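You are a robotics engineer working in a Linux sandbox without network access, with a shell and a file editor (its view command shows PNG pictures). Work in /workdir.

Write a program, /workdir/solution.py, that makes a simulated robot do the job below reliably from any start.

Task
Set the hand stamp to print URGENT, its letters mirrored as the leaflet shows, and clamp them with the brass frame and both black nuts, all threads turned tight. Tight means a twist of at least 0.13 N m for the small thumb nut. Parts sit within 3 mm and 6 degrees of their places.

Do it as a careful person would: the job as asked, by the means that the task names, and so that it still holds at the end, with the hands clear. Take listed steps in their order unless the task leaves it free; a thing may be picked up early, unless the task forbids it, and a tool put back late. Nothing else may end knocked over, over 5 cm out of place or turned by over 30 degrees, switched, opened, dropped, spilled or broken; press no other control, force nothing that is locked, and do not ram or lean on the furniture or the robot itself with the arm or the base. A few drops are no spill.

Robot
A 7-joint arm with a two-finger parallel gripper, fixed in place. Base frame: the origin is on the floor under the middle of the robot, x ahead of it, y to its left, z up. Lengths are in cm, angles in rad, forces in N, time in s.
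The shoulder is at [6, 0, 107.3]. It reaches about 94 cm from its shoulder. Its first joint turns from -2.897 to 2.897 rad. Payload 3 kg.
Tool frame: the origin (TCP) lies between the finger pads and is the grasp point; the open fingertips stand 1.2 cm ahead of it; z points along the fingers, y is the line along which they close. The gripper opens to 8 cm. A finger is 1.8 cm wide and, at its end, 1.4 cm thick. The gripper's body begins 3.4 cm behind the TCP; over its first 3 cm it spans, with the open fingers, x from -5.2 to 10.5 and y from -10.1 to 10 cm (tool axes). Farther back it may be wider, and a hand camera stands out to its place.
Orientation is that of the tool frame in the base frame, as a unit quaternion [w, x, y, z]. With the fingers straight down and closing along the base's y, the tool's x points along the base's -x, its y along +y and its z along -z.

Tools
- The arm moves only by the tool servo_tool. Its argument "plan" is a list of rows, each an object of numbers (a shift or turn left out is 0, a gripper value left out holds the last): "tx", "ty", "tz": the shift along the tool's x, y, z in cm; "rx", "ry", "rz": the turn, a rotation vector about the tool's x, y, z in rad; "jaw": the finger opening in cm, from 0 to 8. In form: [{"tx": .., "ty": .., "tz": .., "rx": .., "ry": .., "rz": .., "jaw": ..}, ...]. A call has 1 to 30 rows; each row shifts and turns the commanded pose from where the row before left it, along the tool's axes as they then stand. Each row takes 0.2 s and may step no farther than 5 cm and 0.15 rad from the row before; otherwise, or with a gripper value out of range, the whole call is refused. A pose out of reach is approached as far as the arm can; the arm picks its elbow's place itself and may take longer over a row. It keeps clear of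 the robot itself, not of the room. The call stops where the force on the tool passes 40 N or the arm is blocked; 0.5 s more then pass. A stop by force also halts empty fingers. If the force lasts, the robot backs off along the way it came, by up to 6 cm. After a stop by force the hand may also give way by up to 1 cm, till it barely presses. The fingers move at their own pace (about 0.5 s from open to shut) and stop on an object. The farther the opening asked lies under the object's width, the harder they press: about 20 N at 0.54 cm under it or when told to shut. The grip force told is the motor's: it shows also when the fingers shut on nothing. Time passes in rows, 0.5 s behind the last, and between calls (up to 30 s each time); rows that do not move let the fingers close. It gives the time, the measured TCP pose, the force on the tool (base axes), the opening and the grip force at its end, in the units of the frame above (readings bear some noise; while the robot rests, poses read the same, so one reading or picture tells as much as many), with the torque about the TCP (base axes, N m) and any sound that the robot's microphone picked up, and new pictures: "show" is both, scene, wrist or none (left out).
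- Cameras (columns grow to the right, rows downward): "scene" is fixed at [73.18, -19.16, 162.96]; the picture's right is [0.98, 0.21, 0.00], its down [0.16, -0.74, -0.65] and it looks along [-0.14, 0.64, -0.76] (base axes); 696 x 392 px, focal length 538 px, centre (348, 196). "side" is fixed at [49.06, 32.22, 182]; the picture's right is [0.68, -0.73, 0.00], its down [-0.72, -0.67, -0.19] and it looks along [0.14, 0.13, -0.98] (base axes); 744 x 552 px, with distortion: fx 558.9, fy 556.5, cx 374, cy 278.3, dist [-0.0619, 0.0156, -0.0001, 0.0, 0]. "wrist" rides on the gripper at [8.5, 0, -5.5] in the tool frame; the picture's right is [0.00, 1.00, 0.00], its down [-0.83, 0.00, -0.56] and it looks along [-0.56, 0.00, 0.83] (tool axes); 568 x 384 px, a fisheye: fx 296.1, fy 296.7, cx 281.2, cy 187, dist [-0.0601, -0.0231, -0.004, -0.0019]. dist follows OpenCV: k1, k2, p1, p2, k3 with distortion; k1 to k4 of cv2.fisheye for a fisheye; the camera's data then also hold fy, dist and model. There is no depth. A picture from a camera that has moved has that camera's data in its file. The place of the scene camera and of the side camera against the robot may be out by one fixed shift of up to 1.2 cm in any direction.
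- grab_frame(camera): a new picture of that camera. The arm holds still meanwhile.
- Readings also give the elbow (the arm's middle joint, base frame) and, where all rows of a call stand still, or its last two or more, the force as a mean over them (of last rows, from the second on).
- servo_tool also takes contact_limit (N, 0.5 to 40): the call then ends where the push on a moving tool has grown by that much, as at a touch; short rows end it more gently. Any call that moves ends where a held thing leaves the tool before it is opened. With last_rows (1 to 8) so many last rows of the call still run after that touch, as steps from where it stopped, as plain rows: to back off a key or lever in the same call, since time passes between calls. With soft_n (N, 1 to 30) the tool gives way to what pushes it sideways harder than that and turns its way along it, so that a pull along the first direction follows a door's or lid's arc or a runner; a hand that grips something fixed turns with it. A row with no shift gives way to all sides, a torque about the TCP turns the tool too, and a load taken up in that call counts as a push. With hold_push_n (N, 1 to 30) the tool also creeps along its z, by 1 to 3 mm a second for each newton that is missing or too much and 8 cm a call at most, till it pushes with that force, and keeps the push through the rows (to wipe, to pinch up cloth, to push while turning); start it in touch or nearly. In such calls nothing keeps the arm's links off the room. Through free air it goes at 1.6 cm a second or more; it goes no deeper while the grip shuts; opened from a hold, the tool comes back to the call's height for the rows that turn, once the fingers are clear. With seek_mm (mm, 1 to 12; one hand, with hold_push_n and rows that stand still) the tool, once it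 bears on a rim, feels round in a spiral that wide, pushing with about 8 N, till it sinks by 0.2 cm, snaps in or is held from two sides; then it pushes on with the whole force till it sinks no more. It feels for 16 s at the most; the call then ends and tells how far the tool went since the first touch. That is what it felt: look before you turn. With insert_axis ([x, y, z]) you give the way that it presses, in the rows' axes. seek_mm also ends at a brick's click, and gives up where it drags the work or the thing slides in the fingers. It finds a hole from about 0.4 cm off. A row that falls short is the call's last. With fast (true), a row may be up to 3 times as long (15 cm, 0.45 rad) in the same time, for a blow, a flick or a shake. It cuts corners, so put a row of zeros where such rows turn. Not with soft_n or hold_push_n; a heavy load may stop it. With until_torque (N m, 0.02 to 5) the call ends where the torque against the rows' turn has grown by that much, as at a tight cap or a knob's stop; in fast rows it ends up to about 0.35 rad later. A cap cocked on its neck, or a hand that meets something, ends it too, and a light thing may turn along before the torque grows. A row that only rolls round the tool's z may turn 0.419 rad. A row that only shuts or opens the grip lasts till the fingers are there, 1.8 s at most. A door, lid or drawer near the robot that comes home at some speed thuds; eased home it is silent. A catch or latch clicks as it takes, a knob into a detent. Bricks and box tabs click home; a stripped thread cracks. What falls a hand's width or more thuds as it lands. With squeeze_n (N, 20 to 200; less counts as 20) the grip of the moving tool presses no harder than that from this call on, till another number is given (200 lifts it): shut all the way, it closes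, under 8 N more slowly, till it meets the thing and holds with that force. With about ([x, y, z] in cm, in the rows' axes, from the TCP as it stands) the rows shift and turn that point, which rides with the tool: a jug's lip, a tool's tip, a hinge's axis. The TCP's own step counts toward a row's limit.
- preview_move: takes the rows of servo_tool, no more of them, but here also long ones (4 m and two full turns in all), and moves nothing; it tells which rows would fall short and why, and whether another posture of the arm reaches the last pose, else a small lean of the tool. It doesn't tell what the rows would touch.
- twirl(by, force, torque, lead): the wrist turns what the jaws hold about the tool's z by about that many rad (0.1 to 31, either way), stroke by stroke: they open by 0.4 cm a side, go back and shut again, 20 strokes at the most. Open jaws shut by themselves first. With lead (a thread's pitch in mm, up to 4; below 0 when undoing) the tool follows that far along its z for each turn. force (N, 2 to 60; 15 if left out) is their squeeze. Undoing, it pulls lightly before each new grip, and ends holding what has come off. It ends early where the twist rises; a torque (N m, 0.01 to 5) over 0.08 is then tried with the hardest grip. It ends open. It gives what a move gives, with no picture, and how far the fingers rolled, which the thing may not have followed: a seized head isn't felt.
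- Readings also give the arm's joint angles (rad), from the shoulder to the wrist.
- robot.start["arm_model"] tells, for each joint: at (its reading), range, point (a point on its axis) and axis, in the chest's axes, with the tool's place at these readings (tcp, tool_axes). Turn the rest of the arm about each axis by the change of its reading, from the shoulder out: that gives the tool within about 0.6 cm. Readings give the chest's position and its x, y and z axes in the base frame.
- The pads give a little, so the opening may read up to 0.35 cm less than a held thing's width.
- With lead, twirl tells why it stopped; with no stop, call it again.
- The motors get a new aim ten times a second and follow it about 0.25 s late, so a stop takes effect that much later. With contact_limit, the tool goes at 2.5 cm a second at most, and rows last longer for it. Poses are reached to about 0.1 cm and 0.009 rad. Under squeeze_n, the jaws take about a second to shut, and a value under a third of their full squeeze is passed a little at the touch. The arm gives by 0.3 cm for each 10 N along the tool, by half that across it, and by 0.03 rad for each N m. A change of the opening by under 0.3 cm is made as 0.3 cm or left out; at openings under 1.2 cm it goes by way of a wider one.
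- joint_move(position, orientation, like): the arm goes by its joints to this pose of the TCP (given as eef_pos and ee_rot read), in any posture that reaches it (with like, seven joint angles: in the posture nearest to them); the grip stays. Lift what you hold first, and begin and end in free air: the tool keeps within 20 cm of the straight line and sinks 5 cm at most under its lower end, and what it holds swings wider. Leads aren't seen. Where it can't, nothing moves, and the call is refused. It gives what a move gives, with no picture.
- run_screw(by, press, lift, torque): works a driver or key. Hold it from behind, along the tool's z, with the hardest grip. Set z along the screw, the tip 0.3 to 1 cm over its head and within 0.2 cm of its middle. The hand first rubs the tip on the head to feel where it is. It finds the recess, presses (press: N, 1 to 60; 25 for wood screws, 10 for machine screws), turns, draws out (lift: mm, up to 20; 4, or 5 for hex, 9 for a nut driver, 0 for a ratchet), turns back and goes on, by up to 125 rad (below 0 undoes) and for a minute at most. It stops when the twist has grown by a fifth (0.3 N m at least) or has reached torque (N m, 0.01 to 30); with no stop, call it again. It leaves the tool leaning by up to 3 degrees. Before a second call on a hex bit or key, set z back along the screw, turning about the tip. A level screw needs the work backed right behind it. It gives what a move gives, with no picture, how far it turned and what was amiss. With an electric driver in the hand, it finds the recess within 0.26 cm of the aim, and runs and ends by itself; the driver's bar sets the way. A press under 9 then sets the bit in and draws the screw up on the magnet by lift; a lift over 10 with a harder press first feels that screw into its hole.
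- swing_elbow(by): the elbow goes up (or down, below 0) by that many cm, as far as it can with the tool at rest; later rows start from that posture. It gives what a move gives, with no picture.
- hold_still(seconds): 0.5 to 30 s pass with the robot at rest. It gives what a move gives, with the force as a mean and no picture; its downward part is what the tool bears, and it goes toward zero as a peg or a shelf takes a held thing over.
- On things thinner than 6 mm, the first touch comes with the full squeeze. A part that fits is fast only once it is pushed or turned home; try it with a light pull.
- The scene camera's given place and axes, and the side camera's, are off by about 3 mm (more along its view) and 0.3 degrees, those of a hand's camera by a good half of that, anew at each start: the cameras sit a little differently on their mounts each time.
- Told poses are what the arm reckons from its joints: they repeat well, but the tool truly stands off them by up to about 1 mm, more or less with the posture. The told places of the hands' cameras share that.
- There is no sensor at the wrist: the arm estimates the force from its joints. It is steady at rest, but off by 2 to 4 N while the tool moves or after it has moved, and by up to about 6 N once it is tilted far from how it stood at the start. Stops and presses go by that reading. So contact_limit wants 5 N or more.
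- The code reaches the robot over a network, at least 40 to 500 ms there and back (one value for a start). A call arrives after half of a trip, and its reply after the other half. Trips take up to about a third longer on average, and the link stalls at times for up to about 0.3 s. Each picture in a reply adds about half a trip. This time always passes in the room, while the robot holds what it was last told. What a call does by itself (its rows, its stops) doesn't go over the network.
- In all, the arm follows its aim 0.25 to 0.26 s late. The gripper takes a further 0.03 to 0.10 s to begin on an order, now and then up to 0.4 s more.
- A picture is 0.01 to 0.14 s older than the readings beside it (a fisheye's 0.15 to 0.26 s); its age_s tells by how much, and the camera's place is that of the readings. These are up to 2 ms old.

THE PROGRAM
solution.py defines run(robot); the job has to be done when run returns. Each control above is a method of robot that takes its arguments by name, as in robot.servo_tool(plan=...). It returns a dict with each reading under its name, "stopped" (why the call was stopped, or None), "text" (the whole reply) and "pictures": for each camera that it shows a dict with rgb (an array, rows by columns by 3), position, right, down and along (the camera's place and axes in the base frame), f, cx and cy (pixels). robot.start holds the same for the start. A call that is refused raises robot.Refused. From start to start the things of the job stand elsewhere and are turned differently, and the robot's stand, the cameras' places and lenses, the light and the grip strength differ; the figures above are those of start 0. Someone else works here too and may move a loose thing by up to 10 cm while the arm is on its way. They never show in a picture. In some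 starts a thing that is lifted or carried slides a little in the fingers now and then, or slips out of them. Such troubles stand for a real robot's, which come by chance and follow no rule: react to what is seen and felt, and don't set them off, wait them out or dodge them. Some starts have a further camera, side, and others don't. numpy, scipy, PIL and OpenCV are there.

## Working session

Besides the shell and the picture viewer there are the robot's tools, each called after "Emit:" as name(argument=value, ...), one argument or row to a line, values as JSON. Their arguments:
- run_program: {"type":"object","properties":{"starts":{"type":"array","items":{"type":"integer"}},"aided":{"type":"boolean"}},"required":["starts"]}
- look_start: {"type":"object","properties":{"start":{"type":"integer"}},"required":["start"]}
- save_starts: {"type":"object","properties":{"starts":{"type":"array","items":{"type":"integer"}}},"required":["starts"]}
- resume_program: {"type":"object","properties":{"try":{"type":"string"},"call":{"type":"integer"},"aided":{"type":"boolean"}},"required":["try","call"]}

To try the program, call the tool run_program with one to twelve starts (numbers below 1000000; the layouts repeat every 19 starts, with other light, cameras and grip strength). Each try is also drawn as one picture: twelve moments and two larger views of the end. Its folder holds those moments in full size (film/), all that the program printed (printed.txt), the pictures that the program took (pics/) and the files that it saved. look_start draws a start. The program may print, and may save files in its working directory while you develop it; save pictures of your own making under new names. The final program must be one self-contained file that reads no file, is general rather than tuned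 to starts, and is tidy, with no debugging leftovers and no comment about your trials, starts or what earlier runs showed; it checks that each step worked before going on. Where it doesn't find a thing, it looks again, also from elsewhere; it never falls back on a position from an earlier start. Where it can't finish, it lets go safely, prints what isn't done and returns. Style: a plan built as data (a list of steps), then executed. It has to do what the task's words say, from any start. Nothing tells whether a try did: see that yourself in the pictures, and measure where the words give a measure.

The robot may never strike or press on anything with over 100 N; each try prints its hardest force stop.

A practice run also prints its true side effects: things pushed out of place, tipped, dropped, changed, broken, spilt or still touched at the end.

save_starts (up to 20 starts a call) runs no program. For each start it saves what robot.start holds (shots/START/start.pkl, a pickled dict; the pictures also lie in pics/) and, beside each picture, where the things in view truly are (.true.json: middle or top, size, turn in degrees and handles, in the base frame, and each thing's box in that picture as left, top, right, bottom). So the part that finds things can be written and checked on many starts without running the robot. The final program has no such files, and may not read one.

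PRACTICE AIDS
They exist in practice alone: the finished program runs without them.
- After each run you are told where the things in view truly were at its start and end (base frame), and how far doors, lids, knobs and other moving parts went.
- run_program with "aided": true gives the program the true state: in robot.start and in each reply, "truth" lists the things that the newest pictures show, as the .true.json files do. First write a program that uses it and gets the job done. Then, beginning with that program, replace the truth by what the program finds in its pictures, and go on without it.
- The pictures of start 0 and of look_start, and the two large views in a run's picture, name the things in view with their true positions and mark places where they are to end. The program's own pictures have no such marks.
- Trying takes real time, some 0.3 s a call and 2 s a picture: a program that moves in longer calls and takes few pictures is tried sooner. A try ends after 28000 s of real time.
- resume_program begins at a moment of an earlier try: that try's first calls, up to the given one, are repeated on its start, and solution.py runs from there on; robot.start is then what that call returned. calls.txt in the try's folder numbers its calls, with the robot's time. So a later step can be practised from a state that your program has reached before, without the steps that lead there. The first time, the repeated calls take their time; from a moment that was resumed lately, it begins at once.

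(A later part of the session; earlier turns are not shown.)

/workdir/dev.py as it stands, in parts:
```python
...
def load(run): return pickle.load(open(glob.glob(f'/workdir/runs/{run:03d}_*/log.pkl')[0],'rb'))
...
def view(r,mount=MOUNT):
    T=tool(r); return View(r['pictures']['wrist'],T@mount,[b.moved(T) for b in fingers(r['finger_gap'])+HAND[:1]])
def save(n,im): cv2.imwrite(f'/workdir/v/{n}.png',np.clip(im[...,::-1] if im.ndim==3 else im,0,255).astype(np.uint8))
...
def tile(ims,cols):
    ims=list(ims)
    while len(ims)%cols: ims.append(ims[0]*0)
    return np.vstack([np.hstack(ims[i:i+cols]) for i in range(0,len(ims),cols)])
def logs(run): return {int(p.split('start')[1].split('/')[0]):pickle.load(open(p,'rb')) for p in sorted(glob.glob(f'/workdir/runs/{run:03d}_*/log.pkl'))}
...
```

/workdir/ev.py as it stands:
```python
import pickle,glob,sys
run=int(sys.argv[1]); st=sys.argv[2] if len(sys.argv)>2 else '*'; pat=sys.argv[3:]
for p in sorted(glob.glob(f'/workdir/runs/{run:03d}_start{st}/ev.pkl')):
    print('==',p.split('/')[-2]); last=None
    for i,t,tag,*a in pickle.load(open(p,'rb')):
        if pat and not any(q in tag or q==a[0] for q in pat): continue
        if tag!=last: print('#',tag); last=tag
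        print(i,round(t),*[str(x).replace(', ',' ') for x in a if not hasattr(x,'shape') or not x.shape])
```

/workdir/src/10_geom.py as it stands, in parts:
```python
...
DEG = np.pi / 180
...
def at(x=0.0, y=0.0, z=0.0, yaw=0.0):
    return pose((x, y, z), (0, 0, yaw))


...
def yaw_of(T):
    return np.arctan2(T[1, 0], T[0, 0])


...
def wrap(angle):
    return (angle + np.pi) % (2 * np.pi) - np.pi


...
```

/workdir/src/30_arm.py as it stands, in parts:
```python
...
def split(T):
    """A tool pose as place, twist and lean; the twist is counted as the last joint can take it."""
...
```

Emit:
run_program(
  starts=[64,58,74,63],
  aided=true,
)

```text
start 64: the program ran to its end; ended at 891 s after 477 calls; force stops 0; side effects: none; picture: runs/033_start64/film.png
truly, at the start (base frame, cm): letter u block middle [38.3, 65.0, 75.2], turned 174.0 degrees; letter r block middle [43.3, 28.4, 75.2], turned 103.0 degrees; letter g block middle [34.4, 43.2, 75.2], turned -109.0 degrees; letter e block middle [50.6, 18.9, 75.2], turned -112.0 degrees; letter n block middle [48.4, 47.7, 75.2], turned -81.0 degrees; letter t block middle [34.7, 33.1, 75.2], turned 111.0 degrees; brass frame middle [54.4, 35.4, 75.6], turned -23.0 degrees; small thumb nut middle [26.9, 55.7, 74.5], turned 163.0 degrees; small thumb nut middle [53.9, 24.2, 74.5], turned 8.0 degrees
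truly, at the end (base frame, cm): letter u block middle [58.3, 47.0, 82.6], turned -46.0 degrees; letter r block middle [57.0, 48.3, 82.6], turned -45.0 degrees; letter g block middle [55.8, 49.6, 82.6], turned -45.0 degrees; letter e block middle [54.6, 50.8, 82.6], turned -45.0 degrees; letter n block middle [53.4, 52.0, 82.6], turned -45.0 degrees; letter t block middle [52.1, 53.3, 82.6], turned -45.0 degrees; brass frame middle [55.1, 50.1, 82.4], turned 135.0 degrees; small thumb nut middle [49.6, 55.9, 83.1], turned 49.0 degrees; small thumb nut middle [60.8, 44.5, 83.1], turned -9.0 degrees; stamp holder middle [55.2, 50.2, 79.5], turned -45.0 degrees; stamp leaflet middle [66.9, 65.4, 87.3], turned -35.0 degrees; letter c block middle [39.7, 46.6, 75.2], turned -49.0 degrees; frame rest middle [54.4, 35.4, 74.7], turned -23.0 degrees; letter f block middle [30.3, 45.4, 75.2], turned -39.0 degrees; red tape gun middle [23.0, 70.2, 76.9], turned 55.0 degrees; sender label middle [78.1, 27.5, 80.5], turned 45.0 degrees
truly, parts that move: white carton right top flap turns from 90 (shut) to 0 (open) degrees: -0 at the start, -0 to -0 on the way, -0 at the end; white carton right bottom flap turns from 90 (shut) to 0 (open) degrees: -0 at the start, -0 to -0 on the way, -0 at the end; white carton right wall turns from 90 (shut) to 0 (open) degrees: 2 at the start, 2 to 2 on the way, 2 at the end
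lay on the brass frame: a pose was out of reach
The nut stands still in the hardest grip and bears about 0.15 N m.
set on the left nut: the nut is not at its place
The nut stands still in the hardest grip and bears about 0.23 N m.
inspect the stamp: the nut is not seen at its place
inspect the stamp: the nut is not seen at its place
inspect the stamp: the nut is not seen at its place
inspect the stamp: the nut is not seen at its place
inspect the stamp: the nut is not seen at its place
Not done: inspect the stamp
t 891.0 calls 427 cpu 42

start 58: the program ran to its end; ended at 635 s after 439 calls; force stops 0; side effects: none; picture: runs/033_start58/film.png
truly, at the start (base frame, cm): letter u block middle [32.4, 51.9, 75.2], turned 103.0 degrees; letter r block middle [54.9, 23.4, 75.2], turned 63.0 degrees; letter g block middle [69.1, 30.1, 75.2], turned -14.0 degrees; letter e block middle [50.2, 28.5, 75.2], turned -24.0 degrees; letter n block middle [48.4, 24.4, 75.2], turned -145.0 degrees; letter t block middle [31.0, 44.8, 75.2], turned -143.0 degrees; brass frame middle [59.6, 29.5, 75.6], turned -34.0 degrees; small thumb nut middle [46.7, 36.7, 74.5], turned -86.0 degrees; small thumb nut middle [41.9, 27.6, 74.5], turned 112.0 degrees; stamp holder middle [58.7, 46.7, 79.5], turned -45.0 degrees; letter c block middle [43.2, 43.1, 75.2], turned -49.0 degrees; letter f block middle [33.8, 41.9, 75.2], turned -39.0 degrees; frame rest middle [59.6, 29.5, 74.7], turned -34.0 degrees
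truly, at the end (base frame, cm): letter u block middle [61.8, 43.5, 82.6], turned -45.0 degrees; letter r block middle [60.5, 44.8, 82.6], turned -46.0 degrees; letter g block middle [59.3, 46.1, 82.6], turned -45.0 degrees; letter e block middle [58.0, 47.3, 82.6], turned -44.0 degrees; letter n block middle [56.8, 48.6, 82.6], turned 135.0 degrees; letter t block middle [55.5, 49.9, 82.6], turned -45.0 degrees; brass frame middle [58.8, 46.9, 83.4], turned -46.0 degrees; small thumb nut middle [46.7, 36.7, 74.5], turned -86.0 degrees; small thumb nut middle [41.9, 27.6, 74.5], turned 112.0 degrees; stamp holder middle [58.7, 46.6, 79.5], turned -45.0 degrees; letter c block middle [43.2, 43.1, 75.2], turned -49.0 degrees; stamp leaflet middle [70.4, 57.4, 87.3], turned -39.0 degrees; frame rest middle [59.7, 29.5, 74.7], turned -34.0 degrees; letter f block middle [33.8, 41.9, 75.2], turned -39.0 degrees; sender label middle [81.7, 24.0, 80.5], turned 45.0 degrees; green seal middle [85.3, 19.6, 80.6], turned -45.0 degrees
truly, parts that move: white carton right bottom flap turns from 90 (shut) to 0 (open) degrees: -0 at the start, -0 to -0 on the way, -0 at the end; white carton right wall turns from 90 (shut) to 0 (open) degrees: 2 at the start, 2 to 2 on the way, 2 at the end; white carton right top flap turns from 90 (shut) to 0 (open) degrees: -0 at the start, -0 to -0 on the way, -0 at the end; white carton back bottom flap turns from 90 (shut) to 0 (open) degrees: 0 at the start, 0 to 0 on the way, 0 at the end; white carton back wall turns from 90 (shut) to 0 (open) degrees: 178 at the start, 178 to 178 on the way, 178 at the end
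lay on the brass frame: the frame has not dropped into place
lay on the brass frame: the frame is not to be seen
lay on the brass frame: the frame could not be taken
lay on the brass frame: the hand has no room at the frame
lay on the brass frame: the hand has no room at the frame
Not done: lay on the brass frame, set on the right nut, tighten the right nut, set on the left nut, tighten the left nut, inspect the stamp
t 634.5 calls 293 cpu 135

start 74: the program ran to its end; ended at 1082 s after 509 calls; force stops 0; side effects: none; picture: runs/033_start74/film.png
truly, at the start (base frame, cm): letter u block middle [53.2, 57.1, 75.2], turned -2.0 degrees; letter r block middle [57.1, 54.3, 75.2], turned -46.0 degrees; letter g block middle [59.9, 34.5, 75.2], turned 89.0 degrees; letter e block middle [75.6, 36.6, 75.2], turned 51.0 degrees; letter n block middle [67.3, 25.3, 75.2], turned -36.0 degrees; letter t block middle [53.9, 38.4, 75.2], turned -32.0 degrees; brass frame middle [73.0, 28.5, 75.6], turned -41.0 degrees; small thumb nut middle [66.4, 45.4, 74.5], turned 90.0 degrees; small thumb nut middle [72.1, 19.9, 74.5], turned -157.0 degrees; letter f block middle [51.5, 45.4, 75.2], turned -39.0 degrees; letter c block middle [60.9, 46.6, 75.2], turned -49.0 degrees; red tape gun middle [44.2, 70.2, 76.9], turned 55.0 degrees
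truly, at the end (base frame, cm): letter u block middle [79.5, 47.0, 82.6], turned -45.0 degrees; letter r block middle [78.3, 48.2, 82.6], turned -45.0 degrees; letter g block middle [77.0, 49.5, 82.6], turned -45.0 degrees; letter e block middle [75.8, 50.7, 82.6], turned -45.0 degrees; letter n block middle [74.6, 51.9, 82.6], turned 135.0 degrees; letter t block middle [73.3, 53.2, 82.6], turned -45.0 degrees; brass frame middle [76.3, 50.1, 82.4], turned -45.0 degrees; small thumb nut middle [82.0, 44.5, 83.1], turned 91.0 degrees; small thumb nut middle [70.7, 55.8, 83.1], turned -146.0 degrees; stamp holder middle [76.4, 50.1, 79.5], turned -45.0 degrees; letter c block middle [60.9, 46.6, 75.2], turned -49.0 degrees; stamp leaflet middle [88.7, 59.9, 87.3], turned -50.0 degrees; letter f block middle [51.5, 45.4, 75.2], turned -39.0 degrees; frame rest middle [73.0, 28.5, 74.7], turned -41.0 degrees; red tape gun middle [44.2, 70.2, 76.9], turned 55.0 degrees; sender label middle [99.3, 27.5, 80.5], turned 45.0 degrees
truly, parts that move: white carton right wall turns from 90 (shut) to 0 (open) degrees: 2 at the start, 2 to 2 on the way, 2 at the end; white carton right bottom flap turns from 90 (shut) to 0 (open) degrees: -0 at the start, -0 to -0 on the way, -0 at the end
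set the letter U: stopped in row 13: the held thing left the tool; the commanded pose is now the measured one
tighten the right nut: stopped in row 12: the held thing left the tool; the commanded pose is now the measured one
The nut stands still in the hardest grip and bears about 0.34 N m.
The nut stands still in the hardest grip and bears about 0.32 N m.
The stamp is set to URGENT and clamped.
t 1082.0 calls 465 cpu 22

start 63: the program ran to its end; ended at 785 s after 406 calls; force stops 0; side effects: none; picture: runs/033_start63/film.png
truly, at the start (base frame, cm): letter u block middle [35.2, 44.3, 75.2], turned 77.0 degrees; letter r block middle [52.0, 30.7, 75.2], turned 19.0 degrees; letter g block middle [59.6, 23.8, 75.2], turned -33.0 degrees; letter e block middle [39.6, 55.9, 75.2], turned 66.0 degrees; letter n block middle [64.6, 29.2, 75.2], turned 82.0 degrees; letter t block middle [42.4, 36.1, 75.2], turned 147.0 degrees; brass frame middle [53.5, 41.4, 75.6], turned -32.0 degrees; small thumb nut middle [47.1, 62.2, 74.5], turned 77.0 degrees; small thumb nut middle [38.3, 39.2, 74.5], turned 30.0 degrees; letter f block middle [33.8, 48.9, 75.2], turned -39.0 degrees; letter c block middle [43.2, 50.1, 75.2], turned -49.0 degrees; stamp holder middle [58.7, 53.7, 79.5], turned -45.0 degrees; frame rest middle [53.5, 41.4, 74.7], turned -32.0 degrees
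truly, at the end (base frame, cm): letter u block middle [61.8, 50.6, 82.6], turned -45.0 degrees; letter r block middle [60.6, 51.8, 82.6], turned -45.0 degrees; letter g block middle [59.3, 53.1, 82.6], turned -45.0 degrees; letter e block middle [58.1, 54.3, 82.6], turned -45.0 degrees; letter n block middle [56.9, 55.5, 82.6], turned 135.0 degrees; letter t block middle [55.6, 56.8, 82.6], turned -46.0 degrees; brass frame middle [58.7, 53.6, 82.4], turned -45.0 degrees; small thumb nut middle [64.3, 48.0, 83.1], turned 56.0 degrees; small thumb nut middle [53.1, 59.4, 83.1], turned -10.0 degrees; stamp holder middle [58.7, 53.7, 79.5], turned -45.0 degrees; letter c block middle [43.2, 50.1, 75.2], turned -49.0 degrees; stamp leaflet middle [70.8, 73.8, 87.3], turned -54.0 degrees; frame rest middle [53.5, 41.4, 74.7], turned -32.0 degrees; letter f block middle [33.8, 48.9, 75.2], turned -39.0 degrees; red tape gun middle [26.5, 73.7, 76.9], turned 55.0 degrees; sender label middle [81.7, 31.0, 80.5], turned 45.0 degrees
truly, parts that move: white carton right wall turns from 90 (shut) to 0 (open) degrees: 2 at the start, 2 to 2 on the way, 2 at the end
set the letter N: a pose was out of reach
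The nut stands still in the hardest grip and bears about 0.23 N m.
The nut stands still in the hardest grip and bears about 0.21 N m.
inspect the stamp: the nut is not seen at its place
inspect the stamp: the nut is not seen at its place
inspect the stamp: the nut is not seen at its place
inspect the stamp: the nut is not seen at its place
inspect the stamp: the nut is not seen at its place
Not done: inspect the stamp
t 784.4 calls 372 cpu 17
```

```bash
cd /workdir; python3 ev.py 33 64 brass 'on the left' twist | cut -c1-170 | head -70; python3 ev.py 33 64 inspect | head -12;  python3 ev.py 33 63 inspect | head -12; python3 ev.py 33 63 'letter N'| cut -c1-170
```

```text
== 033_start64
# lay on the brass frame
134 257 take frame grip x-7.3 yaw-90 lean26 skew0 [9.94 -10.96 -6.84 -0.1 -0.22 -157.63]
135 258 take [-0.02 0.07 0.04 -0.21 0.01 -0.08] 0.84
138 264 fit_held [0.01 -0.01 -0.05 -1.0 -0.08 0.05] 0.93
142 276 fit_held [0.02 -0.01 -0.05 0.31 -0.16 0.03] 0.86
142 276 refit_holder [0.09 0.07 0.0 0.0 0.0 -0.02] 0.99
143 277 TROUBLE a pose was out of reach
145 280 set_down [3.0 -21.0 -8.2 0.0 0.0 0.0]
147 287 fit_held [0.0 -0.0 -0.01 0.22 -0.02 0.08] 0.95
149 290 release [3.05 -20.91 -8.19 0.33 -0.01 0.25] [-1.1 1.4 3.5]
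153 304 take frame grip x0.0 yaw0 lean-0 skew0 [3.0 -21.0 -8.2 0.0 0.0 0.0]
154 305 take [-0.05 -0.01 -0.01 0.0 0.13 0.14] 0.87
157 309 fit_held [0.03 -0.0 -0.03 -0.04 -0.23 0.01] 0.82
160 316 fit_held [0.01 0.0 0.0 -0.01 -0.15 -0.08] 0.67
160 316 refit_holder [-0.01 -0.09 0.0 0.0 0.0 -0.17] 0.99
162 319 fit_held [0.02 -0.0 0.03 -0.04 -0.24 0.01] 0.63
167 327 release [0.02 -0.03 0.38 -0.26 -0.34 -0.12] [1.0 0.7 -1.3]
170 330 find_placed [-0.21 -0.01 -0.03 0.12 -0.51 0.14] 0.72
170 330 find_placed [0.06 -0.01 -1.08 0.3 -1.11 0.12] 0.71
# tighten the right nut
225 500 twist 0.19 [2.08 2.11 2.11 2.11 2.08 2.05 2.05 2.05 2.08] 29.9
246 526 twist 0.18 [2.05 2.08 2.11 2.11 2.11 2.08 2.05 2.05 2.05] 29.5
267 552 twist 0.07 [2.05 2.05 2.08 2.11 2.11 2.11 2.05 2.05 2.05] 30.2
# set on the left nut
270 559 take nut grip x0.0 yaw-180 lean-0 skew0 [-23.87 -16.24 -8.2 0.0 0.0 0.41]
271 560 take [0.05 0.03 0.0 0.0 0.0 0.0] 1.0
274 565 fit_held [-0.02 -0.0 -0.02 -0.01 -1.37 -0.0] 0.79
277 573 fit_held [-0.03 -0.0 -0.02 -0.01 -0.69 -0.0] 0.91
277 573 follow_frame [-0.05 -0.03 0.0 0.0 0.0 -0.03] 0.81
282 580 stop stopped in row 9: the force on the tool changed by as much as was aske [49.58 55.7 84.86] [0.1 0.6 1.6] -0.03
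282 580 release [-7.96 -0.02 1.17 0.13 -0.14 -0.18] [0.1 0.6 1.6]
285 584 find_placed [0.01 -0.1 -0.17 0.0 0.0 0.0] 0.39
285 584 find_placed [-0.04 -0.12 0.23 0.0 0.0 0.0] 0.33
287 587 find_placed [0.2 -0.1 -0.23 0.0 0.0 0.0] 0.44
287 587 find_placed [0.15 -0.1 0.09 0.0 0.0 0.0] 0.42
287 587 TROUBLE the nut is not at its place
288 588 search nut [-8.0 0.0 0.8]
290 590 match 0.59 nut on its rim [20.48 40.98 74.0 0.0 0.0 162.0]
290 590 match 0.47 nut on its rim [47.76 67.42 74.0 0.0 0.0 36.0]
290 590 match 0.53 nut on its rim [30.92 75.35 74.0 0.0 0.0 162.0]
290 590 match 0.52 nut on its rim [62.38 57.42 74.0 0.0 0.0 54.0]
290 590 match 0.92 nut on its rim [32.5 83.37 74.0 0.0 0.0 144.0]
290 590 match 0.67 nut on its rim [24.37 67.61 74.0 0.0 0.0 72.0]
291 599 take nut grip x-0.0 yaw0 lean-0 skew0 [-7.73 -0.07 0.85 0.0 0.0 0.44]
292 600 take [0.35 -0.16 0.0 0.0 0.0 0.0] 0.31
292 600 search nut [-7.7 -0.1 0.0]
294 604 match 0.52 nut on its rim [64.59 55.78 74.0 0.0 0.0 54.0]
294 604 match 0.55 nut on its rim [50.71 65.59 74.0 0.0 0.0 54.0]
294 604 match 0.64 nut on its rim [77.29 46.94 74.0 0.0 0.0 54.0]
295 608 take nut grip x-0.0 yaw0 lean-0 skew0 [-7.71 -0.07 0.85 0.0 0.0 0.44]
296 609 take [0.35 -0.13 0.0 0.0 0.0 0.0] 0.42
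296 609 search nut [-7.7 -0.1 0.0]
298 612 match 0.51 nut on its rim [64.54 55.87 74.0 0.0 0.0 72.0]
298 612 match 0.53 nut on its rim [50.81 65.48 74.0 0.0 0.0 54.0]
298 612 match 0.63 nut on its rim [76.98 47.36 74.0 0.0 0.0 54.0]
299 621 take nut grip x0.0 yaw-180 lean-0 skew0 [-7.73 -0.06 0.85 0.0 0.0 0.44]
300 622 take [-0.03 -0.03 0.0 0.0 0.0 0.0] 0.44
300 622 search nut [-7.7 -0.1 0.0]
302 626 match 0.49 nut on its rim [48.01 67.38 74.0 0.0 0.0 36.0]
302 626 match 0.51 nut on its rim [62.33 57.44 74.0 0.0 0.0 54.0]
302 626 match 0.56 nut on its rim [30.9 75.42 74.0 0.0 0.0 126.0]
302 626 match 0.72 nut on its rim [32.46 83.45 74.0 0.0 0.0 144.0]
302 626 match 0.68 nut on its rim [24.35 67.54 74.0 0.0 0.0 54.0]
303 635 take nut grip x-0.0 yaw0 lean-0 skew0 [-7.71 -0.11 0.85 0.0 0.0 0.44]
304 636 take [0.38 -0.06 0.0 0.0 0.0 0.0] 0.33
304 636 search nut [-7.7 -0.1 0.0]
306 639 match 0.52 nut on its rim [64.46 55.94 74.0 0.0 0.0 72.0]
306 639 match 0.54 nut on its rim [50.51 65.76 74.0 0.0 0.0 54.0]
306 639 match 0.64 nut on its rim [76.85 47.3 74.0 0.0 0.0 54.0]
== 033_start64
# inspect the stamp
412 875 inspect [-0.09 0.04 0.0 0.0 0.0 -0.56] 1.0
412 875 inspect [-0.08 0.06 0.0 0.0 0.0 0.11] 1.0
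412 875 inspect [-0.04 0.06 0.0 0.0 0.0 -0.03] 1.0
412 875 inspect [-0.03 0.06 0.0 0.0 0.0 -0.14] 0.99
412 875 inspect [-0.03 0.07 0.0 0.0 0.0 0.48] 0.94
412 875 inspect [-0.04 0.07 0.0 0.0 0.0 -0.24] 1.0
412 875 inspect [0.08 -0.0 0.21 0.02 -0.39 -0.03] 0.58
412 875 inspect [-0.08 0.08 0.0 0.0 0.0 -0.0] 0.78
412 875 inspect [-0.0 -0.0 0.0 0.0 0.0 -0.0] 0.0
412 875 TROUBLE the nut is not seen at its place
== 033_start63
# inspect the stamp
357 769 inspect [-0.06 0.15 0.0 0.0 0.0 -0.26] 1.0
357 769 inspect [-0.06 0.18 0.0 0.0 0.0 0.13] 1.0
357 769 inspect [-0.02 0.18 0.0 0.0 0.0 0.41] 0.97
357 769 inspect [-0.03 0.18 0.0 0.0 0.0 -0.16] 1.0
357 769 inspect [-0.03 0.19 0.0 0.0 0.0 -0.09] 1.0
357 769 inspect [-0.02 0.2 0.0 0.0 0.0 -0.72] 1.0
357 769 inspect [0.11 0.13 0.17 0.0 -0.22 -0.27] 0.61
357 769 inspect [-0.05 0.26 0.0 0.0 0.0 -0.0] 0.78
357 769 inspect [-0.0 0.0 0.0 0.0 0.0 -0.0] 0.0
357 769 TROUBLE the nut is not seen at its place
== 033_start63
# set the letter N
85 180 take N grip x-0.0 yaw-90 lean35 skew0 [21.6 -13.35 -8.2 0.0 0.0 -52.98]
86 181 take [-0.06 0.22 0.0 0.0 0.0 0.39] 1.0
89 186 fit_held [-0.01 0.0 0.07 0.06 -0.04 0.02] 0.86
92 195 fit_held [-0.0 0.0 -0.01 0.03 -0.01 0.02] 0.82
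92 195 refit_holder [0.05 0.02 0.0 0.0 0.0 0.16] 0.9
93 196 TROUBLE a pose was out of reach
95 198 set_down [3.0 -19.0 -8.2 0.0 0.0 0.0]
97 204 fit_held [0.0 0.0 0.0 0.05 -0.01 0.0] 0.85
99 207 release [3.04 -18.94 -8.19 0.43 -0.18 0.15] [1.7 0.8 1.6]
103 221 take N grip x0.0 yaw0 lean-0 skew0 [3.0 -19.0 -8.2 0.0 0.0 0.0]
104 222 take [0.05 -0.02 0.0 0.0 0.0 0.57] 0.99
107 227 fit_held [-0.0 -0.01 0.0 -0.01 0.91 0.05] 0.99
110 234 fit_held [-0.0 -0.0 0.02 -0.04 -0.51 0.04] 0.82
110 234 refit_holder [0.07 -0.08 0.0 0.0 0.0 -0.14] 0.87
117 245 release [-2.84 -0.0 -0.75 -0.13 0.32 0.35] [0.8 0.4 1.3]
120 249 find_placed [0.02 -0.02 -0.01 -0.26 -0.24 0.39] 0.79
120 249 find_placed [0.14 0.03 -0.04 -0.4 1.15 0.16] 0.13
```

```bash
cd /workdir && python3 ev.py 33 58 brass | cut -c1-170 | head -50; python3 ev.py 33 74 'tighten' | cut -c1-170 | head -30
```

```text
== 033_start58
# lay on the brass frame
119 221 take frame grip x-7.3 yaw-90 lean34 skew0 [12.71 -11.43 -6.77 -0.58 -0.8 10.87]
120 222 take [-0.06 -0.04 -0.1 -0.05 0.36 0.02] 0.8
123 226 fit_held [0.02 0.11 0.03 -0.54 0.03 0.47] 0.84
126 232 fit_held [-0.0 0.0 -0.04 -0.89 0.0 0.01] 0.85
126 232 refit_holder [-0.05 -0.03 0.0 0.0 0.0 -0.11] 0.99
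128 235 fit_held [0.01 -0.0 0.01 0.54 -0.14 0.07] 0.82
133 241 release [0.05 0.03 1.81 -0.08 4.39 0.2] [-0.2 3.8 5.7]
136 245 find_placed [-0.13 0.14 0.59 -1.1 -1.18 -0.24] 0.66
136 245 find_placed [-0.11 0.22 -0.3 0.36 -1.41 -0.16] 0.64
138 248 find_placed [-0.18 0.22 1.08 -5.48 -0.85 -0.24] 0.52
138 248 find_placed [-0.16 0.24 -0.08 -4.65 -0.76 -0.29] 0.49
138 248 TROUBLE the frame has not dropped into place
141 259 take frame grip x0.0 yaw0 lean-0 skew0 [-0.18 0.22 1.08 -5.48 -0.85 -0.24]
142 260 take [0.53 -0.09 -1.2 -0.01 -0.78 -0.64] 0.65
142 260 search frame [-0.0 0.5 0.0]
144 263 search frame [0.0 0.0 0.0]
146 266 search frame [0.0 6.0 -8.2]
149 278 shift frame
150 286 take frame grip x-7.3 yaw-90 lean34 skew0 [7.68 -5.89 -7.33 -0.03 -0.22 -0.51]
151 287 take [0.0 0.0 0.0 0.0 0.0 -0.0] 0.0
151 287 search frame [0.4 -5.8 -8.2]
153 290 search frame [0.0 0.0 0.0]
153 290 preview no [54.34 42.26 95.16 -157.28 -64.93 -27.73]
153 290 preview no [54.34 42.26 95.16 -157.28 -64.93 -27.73]
153 290 preview no [54.34 42.26 95.16 -157.28 -64.93 -27.73]
153 290 preview no [54.34 42.26 95.16 -157.28 -64.93 -27.73]
153 290 preview no [54.34 42.26 95.16 -157.28 -64.93 -27.73]
153 290 preview no [52.54 46.64 95.16 177.24 -0.21 31.25]
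153 290 preview no [52.54 46.64 95.16 177.24 -0.21 31.25]
153 290 preview no [52.54 46.64 95.16 177.24 -0.21 31.25]
153 290 preview no [52.54 46.64 95.16 177.24 -0.21 31.25]
153 290 preview no [52.54 46.64 95.16 177.24 -0.21 31.25]
153 290 preview no [54.36 51.01 95.16 157.09 -65.29 27.7]
153 290 preview no [54.36 51.01 95.16 157.09 -65.29 27.7]
153 290 preview no [54.36 51.01 95.16 157.09 -65.29 27.7]
153 290 preview no [54.36 51.01 95.16 157.09 -65.29 27.7]
153 290 preview no [54.36 51.01 95.16 157.09 -65.29 27.7]
153 290 preview no [57.75 45.65 96.49 166.38 68.68 -0.0]
153 290 preview no [57.75 45.65 96.49 166.38 68.68 -0.0]
153 290 preview no [57.75 45.65 96.49 166.38 68.68 -0.0]
153 290 preview no [57.75 45.65 96.49 166.38 68.68 -0.0]
153 290 preview no [57.75 45.65 96.49 166.38 68.68 -0.0]
153 290 preview no [57.35 46.63 96.49 -180.0 0.21 0.0]
153 290 preview no [57.35 46.63 96.49 -180.0 0.21 0.0]
153 290 preview no [57.35 46.63 96.49 -180.0 0.21 0.0]
153 290 preview no [57.35 46.63 96.49 -180.0 0.21 0.0]
153 290 preview no [57.35 46.63 96.49 -180.0 0.21 0.0]
153 290 preview no [57.75 47.6 96.49 -166.22 69.08 0.0]
== 033_start74
# tighten the right nut
232 460 follow_frame [0.03 0.04 0.0 0.0 0.0 -0.05] 0.54
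255 572 stop stopped in row 12: the held thing left the tool; the commanded pose is [82.01 44.48 85.3] [-0.8 -0.5 -0.3] 0.16
255 572 TROUBLE stopped in row 12: the held thing left the tool; the commanded pose is now the m
258 578 follow_frame [0.02 -0.08 0.0 0.0 0.0 -0.23] 0.64
302 718 twist 0.37 [2.03 2.02 1.99 2.0 2.02 2.05 2.06 2.06 2.06] 43.9
323 745 twist 0.31 [2.03 2.02 1.99 2.0 2.02 2.05 2.06 2.06 2.06] 43.9
344 771 twist 0.35 [2.03 2.02 1.99 2.0 2.02 2.05 2.06 2.06 2.06] 43.9
346 773 find_placed [0.01 -0.02 -0.1 0.0 0.0 0.0] 0.61
346 773 find_placed [0.02 0.0 -0.33 0.0 0.0 0.0] 0.56
# tighten the left nut
364 807 follow_frame [0.05 -0.01 0.0 0.0 0.0 0.16] 0.6
417 1021 twist 0.35 [2.0 2.0 2.0 2.0 2.0 2.02 2.02 2.04 2.06] 43.8
438 1048 twist 0.22 [2.06 2.06 2.03 2.02 1.99 1.99 2.0 2.03 2.05] 43.6
459 1075 twist 0.39 [2.06 2.06 2.04 2.02 2.0 1.99 2.0 2.02 2.05] 43.8
461 1077 find_placed [-0.01 0.07 -0.2 0.0 0.0 0.0] 0.61
461 1077 find_placed [0.01 0.08 -0.46 0.0 0.0 0.0] 0.61
```

```bash
cd /workdir && cat > pic.py <<'E'
from dev import *
run,s=int(sys.argv[1]),int(sys.argv[2]); L=logs(run)[s]; ims=[]
for i in map(int,sys.argv[4:]):
    r=L[i][1]; im=r['pictures']['wrist']['rgb'].copy(); cv2.putText(im,str(i),(4,16),0,0.6,(255,255,0),2); ims.append(im)
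    print(i,r['eef_pos'],[(th['name'],th['centre'],th.get('yaw'),th.get('tilt')) for th in r.get('truth',[]) if any(k in th['name'] for k in sys.argv[3].split(',')) and 'centre' in th])
save('a',cv2.resize(tile(ims,2),None,fx=1.3,fy=1.3,interpolation=cv2.INTER_CUBIC))
E
python3 pic.py 33 58 'brass,holder' 123 126 128 136 138 142
```

```text
123 [53.69, 33.64, 76.58] [('brass frame', [59.8, 29.6, 75.6], -34.0, 0), ('stamp holder', [58.7, 46.6, 79.5], -45.0, 0)]
126 [50.29, 48.31, 85.95] [('brass frame', [55.5, 43.2, 84.9], -45.0, 1), ('stamp holder', [58.7, 46.6, 79.5], -45.0, 0)]
128 [53.78, 51.85, 85.98] [('brass frame', [59.0, 46.7, 84.9], -45.0, 1), ('stamp holder', [58.7, 46.6, 79.5], -45.0, 0)]
136 [53.72, 51.69, 88.92] [('brass frame', [58.8, 46.9, 83.4], -46.0, 35), ('stamp holder', [58.7, 46.6, 79.5], -45.0, 0)]
138 [56.47, 44.17, 90.72] [('brass frame', [58.8, 46.9, 83.4], -46.0, 35), ('stamp holder', [58.7, 46.6, 79.5], -45.0, 0)]
142 [59.02, 46.97, 87.1] [('brass frame', [58.8, 46.9, 83.4], -46.0, 35), ('stamp holder', [58.7, 46.6, 79.5], -45.0, 0)]
```

View /workdir/v/a.png

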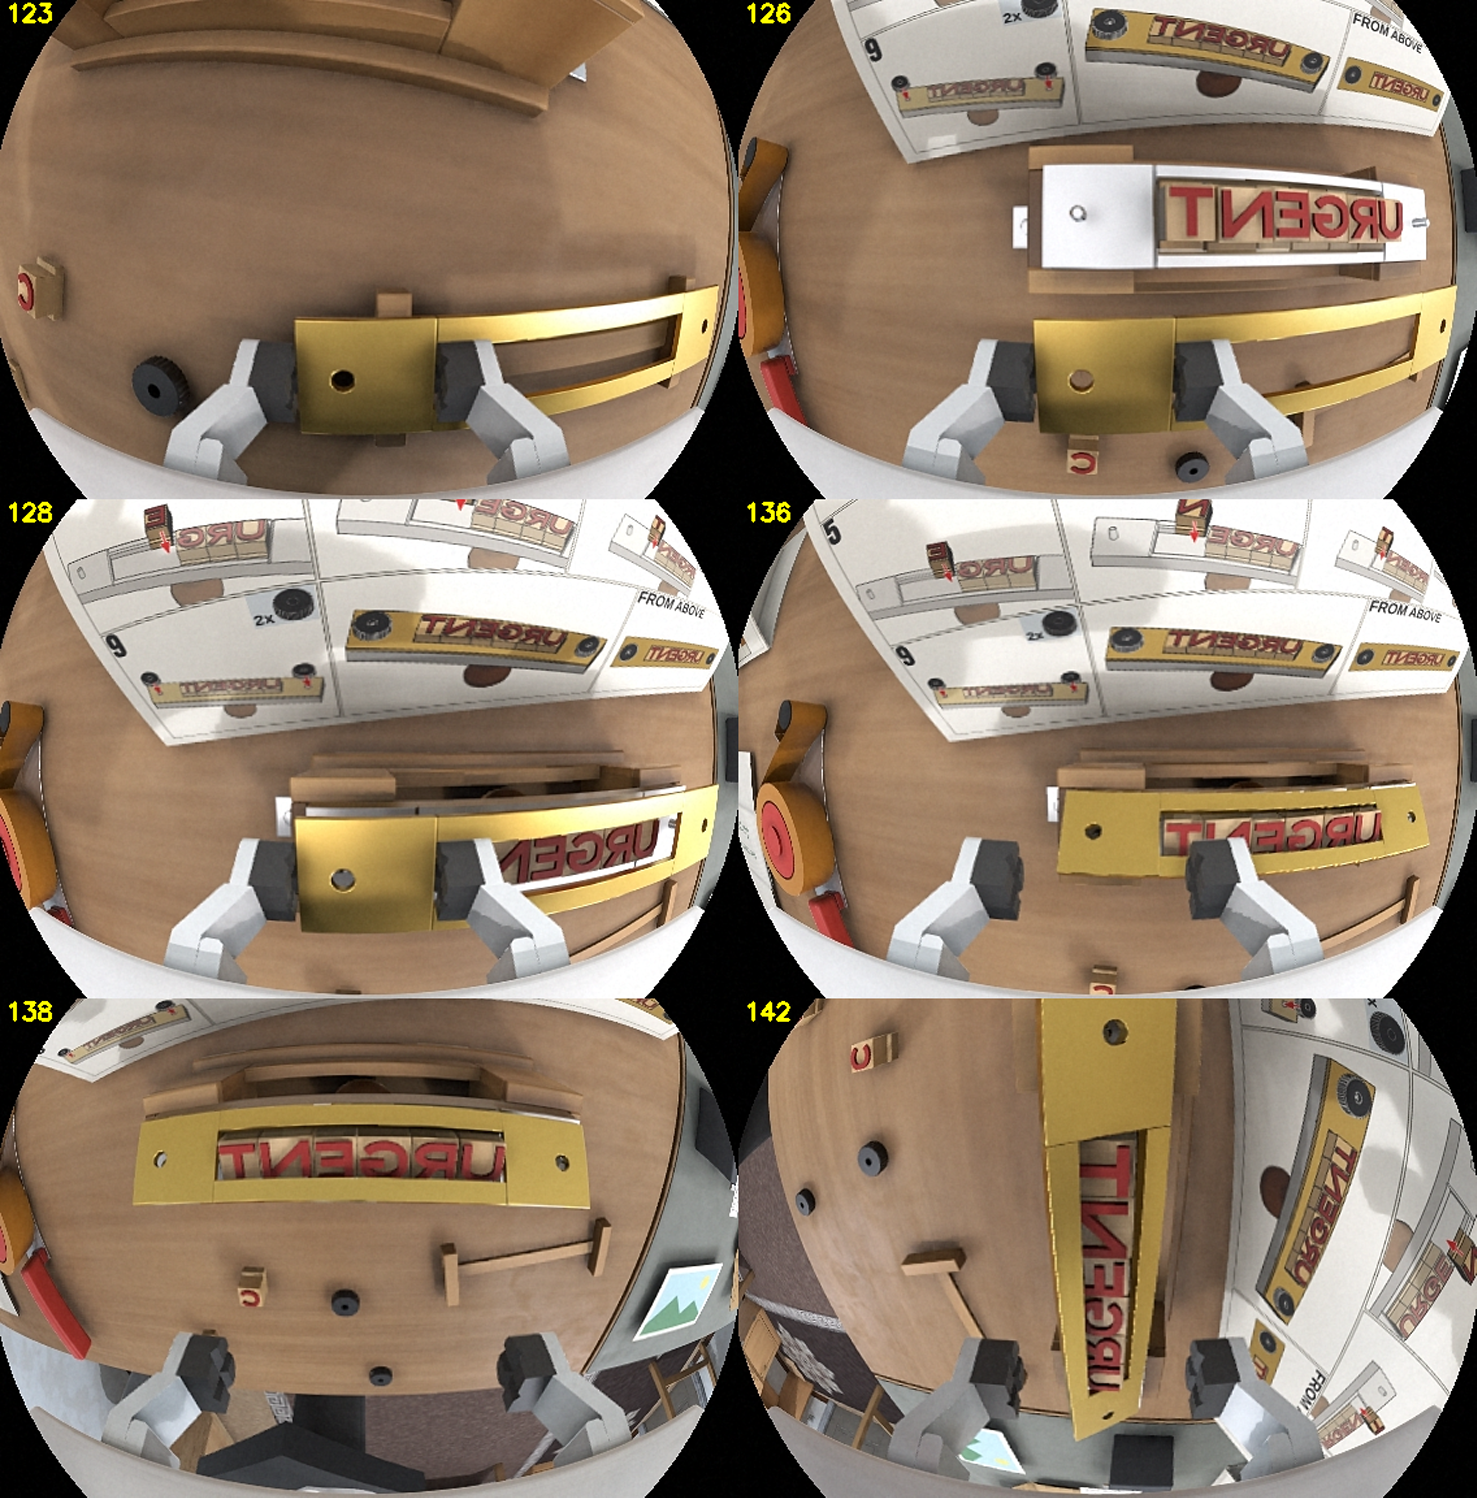

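```bash
cd /workdir && cat > t.py <<'E'
from dev import *
np.set_printoptions(precision=2)
for run in (20,21,29,32,33):
  for s,L in logs(run).items():
    E=[e for e in pickle.load(open(f'runs/{run:03d}_start{s}/ev.pkl','rb')) if 'brass' in e[2]]
    H=None
    for i,t,tag,*a in E:
        tr={th['name']:at(*th['centre'],th['yaw']*DEG) for th in L[i][1].get('truth',[]) if th['name'] in('brass frame','stamp holder')}
        def err(T,name):
            if name not in tr: return None
            R=tr['stamp holder'][:3,:3] if 'stamp holder' in tr else at(yaw=-np.pi/4)[:3,:3]
            d=R.T@(T[:3,3]-tr[name][:3,3]); d[2]+=0.2 if name[0]=='b' else -2.7
            return np.r_[d,(wrap(2*(yaw_of(T)-yaw_of(tr[name])))/2/DEG)]
        if a[0]=='take' and isinstance(a[1],str): print(run,s,a[2])
        elif a[0] in('take','fit_held'): print('   ',i,a[0],err(a[-1],'brass frame'),a[1])
        elif a[0]=='refit_holder': print('   ',i,'holder',err(a[-1],'stamp holder'))
        elif a[0]=='release': print('    release',a[1],a[2])
        elif a[0]=='TROUBLE': print('   ',a[1]); 
        if run==33 and s==58 and i>137: break
E
python3 t.py
```

```text
20 38 grip x-7.3 yaw-90 lean32 skew0
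    143 take [-0.00 -0.03 -0.08 -0.13] [-0.09, -0.02, -0.09, -0.06, -0.32, 0.26]
    146 fit_held [ 0.01 -0.05 -0.08 -0.28] [0.0, -0.03, 0.01, -0.37, -0.2, -0.16]
    149 fit_held [ 0.01 -0.05 -0.11 -0.36] [0.01, -0.01, -0.05, -0.42, -0.0, -0.04]
    149 holder [ 0.00 -0.08  0.00 -0.06]
    151 fit_held [-0.01 -0.09 -0.15 -0.11] [0.0, -0.01, -0.01, 0.21, -0.1, 0.0]
    release [0.02, 0.08, 1.36, -0.28, 4.86, 0.12] [-0.5, -2.8, 1.7]
20 45 grip x7.3 yaw-90 lean32 skew0
    148 take [ 0.01 -0.03  0.03  0.42] [0.07, 0.06, 0.09, -0.22, -0.0, 0.03]
    151 fit_held [-0.04  0.02 -0.03  0.33] [-0.03, -0.01, -0.06, -1.6, 0.11, -0.09]
    155 fit_held [-0.00 -0.02 -0.05 -0.18] [0.03, -0.02, -0.51, -1.88, -0.54, -0.31]
    155 holder [-0.03 -0.05  0.00  0.04]
    157 fit_held [ 0.02 -0.07 -0.07 -0.59] [0.0, -0.0, 0.02, 0.36, -0.31, 0.04]
    release [-0.02, 0.0, 1.39, 0.01, -4.93, -0.02] [-1.7, 0.3, -2.4]
21 44 grip x-7.3 yaw-90 lean34 skew0
    123 take [-0.05  0.02  0.09 -0.34] [-0.04, -0.03, 0.18, -0.2, 0.2, -0.35]
    126 fit_held [-0.06  0.01  0.05  0.11] [0.02, 0.04, -0.04, -1.95, -0.12, 0.45]
    129 fit_held [-0.08  0.04  0.00 -0.54] [0.01, -0.01, -0.05, -0.6, -0.24, 0.05]
    129 holder [-0.04 -0.02  0.00  0.03]
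    131 fit_held [-0.05 -0.04  0.04 -0.55] [0.01, -0.01, -0.01, 0.36, -0.21, -0.0]
    release [0.09, -0.02, 1.57, -0.1, 5.29, -0.2] [0.9, 2.0, 2.8]
21 48 grip x-7.3 yaw-90 lean34 skew0
    159 take [ 0.01  0.11  0.05 -0.09] [-0.04, 0.04, -0.01, -0.17, -0.13, -0.01]
    162 fit_held [ 0.04  0.05  0.01 -0.16] [0.02, -0.04, -0.04, -0.22, -0.2, -0.07]
    165 fit_held [-0.04  0.08  0.00 -0.07] [0.01, -0.01, 0.02, -1.77, -0.12, -0.01]
    165 holder [-0.02  0.07  0.00  0.09]
    167 fit_held [-0.06  0.03 -0.03 -0.09] [-0.0, -0.03, -0.06, -0.64, -0.08, 0.01]
    release [-0.07, -0.05, 1.42, -0.03, 5.8, -0.21] [0.7, 0.3, -1.8]
29 22 grip x-0.0 yaw-180 lean-0 skew0
    236 fit_held [ 0.05 -0.05  0.04  0.05] [0.01, -0.01, 0.02, -0.01, 0.36, -0.31]
    239 fit_held [ 0.08 -0.04  0.06 -0.22] [0.02, 0.01, 0.02, 0.02, -0.18, 0.02]
    239 holder [-0.08 -0.07  0.00 -0.05]
    241 fit_held [ 0.08  0.05  0.08 -0.23] [-0.0, -0.0, 0.02, -0.04, 0.34, -0.0]
    release [-0.03, 0.05, 1.47, -0.16, -0.15, -0.38] [1.6, -1.5, 1.7]
32 57 grip x-7.3 yaw-90 lean34 skew0
    138 take [-0.04 -0.04 -0.02 -0.17] [-0.01, -0.03, -0.04, -0.13, -0.33, 0.25]
    141 fit_held [-0.04 -0.02 -0.04 -0.28] [0.0, 0.02, -0.02, -1.51, -0.11, -0.11]
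    144 fit_held [-0.07 -0.02 -0.08 -0.24] [0.0, 0.0, -0.04, -0.34, -0.08, 0.0]
    144 holder [ 0.05 -0.04  0.00 -0.05]
    146 fit_held [-0.04 -0.00 -0.05  0.55] [-0.0, -0.0, 0.03, 0.42, -0.13, 0.01]
    release [0.04, -0.06, 1.5, -0.06, 5.4, -0.21] [0.3, 1.7, 0.3]
32 61 grip x-7.3 yaw-90 lean34 skew0
    168 take [ 0.01 -0.00 -0.00  0.09] [-0.09, 0.02, 0.05, -0.17, -0.76, -0.21]
    171 fit_held [ 0.06 -0.02  0.00  0.13] [0.01, 0.01, 0.01, -2.72, -0.1, 0.04]
    174 fit_held [-0.02 -0.03 -0.12  0.07] [-0.0, -0.01, -0.05, -0.77, -0.07, 0.01]
    174 holder [-0.00 -0.04  0.00 -0.11]
    176 fit_held [-0.09 -0.05 -0.07  0.35] [-0.0, -0.01, -0.32, -0.96, 0.25, 0.27]
    release [0.02, 0.03, 1.47, 0.14, 5.46, 0.0] [-1.1, 0.9, -0.3]
    the hand has no room at the frame
    the hand has no room at the frame
    the hand has no room at the frame
    the hand has no room at the frame
    the hand has no room at the frame
32 67 grip x-7.3 yaw-90 lean34 skew0
    152 take [ 0.01  0.04 -0.01 -0.15] [-0.0, -0.01, -0.07, -0.07, -0.18, -0.03]
    155 fit_held [-0.01  0.07 -0.04 -0.00] [0.01, 0.02, -0.03, -1.94, -0.15, 0.15]
    158 fit_held [-0.04 -0.07 -0.02  0.05] [-0.01, -0.0, -0.04, -0.68, -0.02, 0.05]
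    158 holder [-0.06 -0.00  0.00  0.14]
    160 fit_held [-0.07 -0.01 -0.01  0.19] [0.0, 0.02, 0.06, 1.21, -0.03, -0.01]
    release [0.05, -0.06, 1.52, 0.23, 5.64, -0.04] [-1.7, -0.5, -2.0]
33 58 grip x-7.3 yaw-90 lean34 skew0
    120 take [-0.02  0.03 -0.07 -0.14] [-0.06, -0.04, -0.1, -0.05, 0.36, 0.02]
    123 fit_held [ 0.01 -0.04 -0.04  0.33] [0.02, 0.11, 0.03, -0.54, 0.03, 0.47]
    126 fit_held [ 0.02 -0.05 -0.06  0.16] [-0.0, 0.0, -0.04, -0.89, 0.0, 0.01]
    126 holder [ 0.00  0.03  0.00 -0.14]
    128 fit_held [-0.00 -0.02 -0.01  0.20] [0.01, -0.0, 0.01, 0.54, -0.14, 0.07]
    release [0.05, 0.03, 1.81, -0.08, 4.39, 0.2] [-0.2, 3.8, 5.7]
33 63 grip x-7.3 yaw-90 lean34 skew0
    141 take [-0.06  0.01 -0.04 -0.14] [0.01, 0.1, 0.11, -0.1, 0.2, -0.28]
    144 fit_held [-0.08  0.02 -0.04 -0.14] [0.0, 0.02, 0.0, -1.27, -0.06, -0.0]
    147 fit_held [-0.03  0.00 -0.14 -0.53] [0.0, -0.02, -0.05, -1.39, -0.04, 0.09]
    147 holder [-0.00 -0.09  0.00  0.06]
    149 fit_held [ 0.00 -0.04 -0.13  0.29] [0.01, -0.02, -0.01, -0.65, -0.01, -0.04]
    release [0.06, -0.04, 1.43, -0.06, 5.51, -0.33] [1.7, 0.6, 0.0]
33 64 grip x-7.3 yaw-90 lean26 skew0
    135 take [-0.10 -0.02 -0.01  0.24] [-0.02, 0.07, 0.04, -0.21, 0.01, -0.08]
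    138 fit_held [-0.03  0.00 -0.06  0.29] [0.01, -0.01, -0.05, -1.0, -0.08, 0.05]
    142 fit_held [-0.12  0.13 -0.05  0.28] [0.02, -0.01, -0.05, 0.31, -0.16, 0.03]
    142 holder [-0.08  0.05  0.00 -0.08]
    a pose was out of reach
    147 fit_held [-0.14  0.11 -0.03  0.25] [0.0, -0.0, -0.01, 0.22, -0.02, 0.08]
    release [3.05, -20.91, -8.19, 0.33, -0.01, 0.25] [-1.1, 1.4, 3.5]
33 64 grip x0.0 yaw0 lean-0 skew0
    154 take [-0.20  0.03 -0.01  0.07] [-0.05, -0.01, -0.01, 0.0, 0.13, 0.14]
    157 fit_held [-0.16  0.01 -0.05  0.08] [0.03, -0.0, -0.03, -0.04, -0.23, 0.01]
    160 fit_held [-0.18  0.03 -0.05  0.10] [0.01, 0.0, 0.0, -0.01, -0.15, -0.08]
    160 holder [-0.09 -0.05  0.00 -0.25]
    162 fit_held [-0.16  0.06 -0.08 -0.35] [0.02, -0.0, 0.03, -0.04, -0.24, 0.01]
    release [0.02, -0.03, 0.38, -0.26, -0.34, -0.12] [1.0, 0.7, -1.3]
33 74 grip x-7.3 yaw-90 lean34 skew0
    186 take [ 0.00 -0.04  0.02  0.04] [-0.04, 0.02, -0.05, -0.18, 0.25, -0.09]
    189 fit_held [ 0.03 -0.00  0.07  0.20] [0.02, -0.03, 0.04, -0.49, -0.16, 0.17]
    192 fit_held [ 0.04 -0.04  0.04  0.15] [-0.0, -0.02, -0.07, -0.88, -0.04, 0.0]
    192 holder [ 0.01 -0.04  0.00 -0.05]
    194 fit_held [ 0.02  0.04 -0.00 -0.01] [0.01, -0.01, -0.02, 0.38, -0.22, 0.03]
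    release [0.03, -0.02, 1.54, -0.07, 5.52, -0.15] [-0.7, -1.0, -2.9]
```

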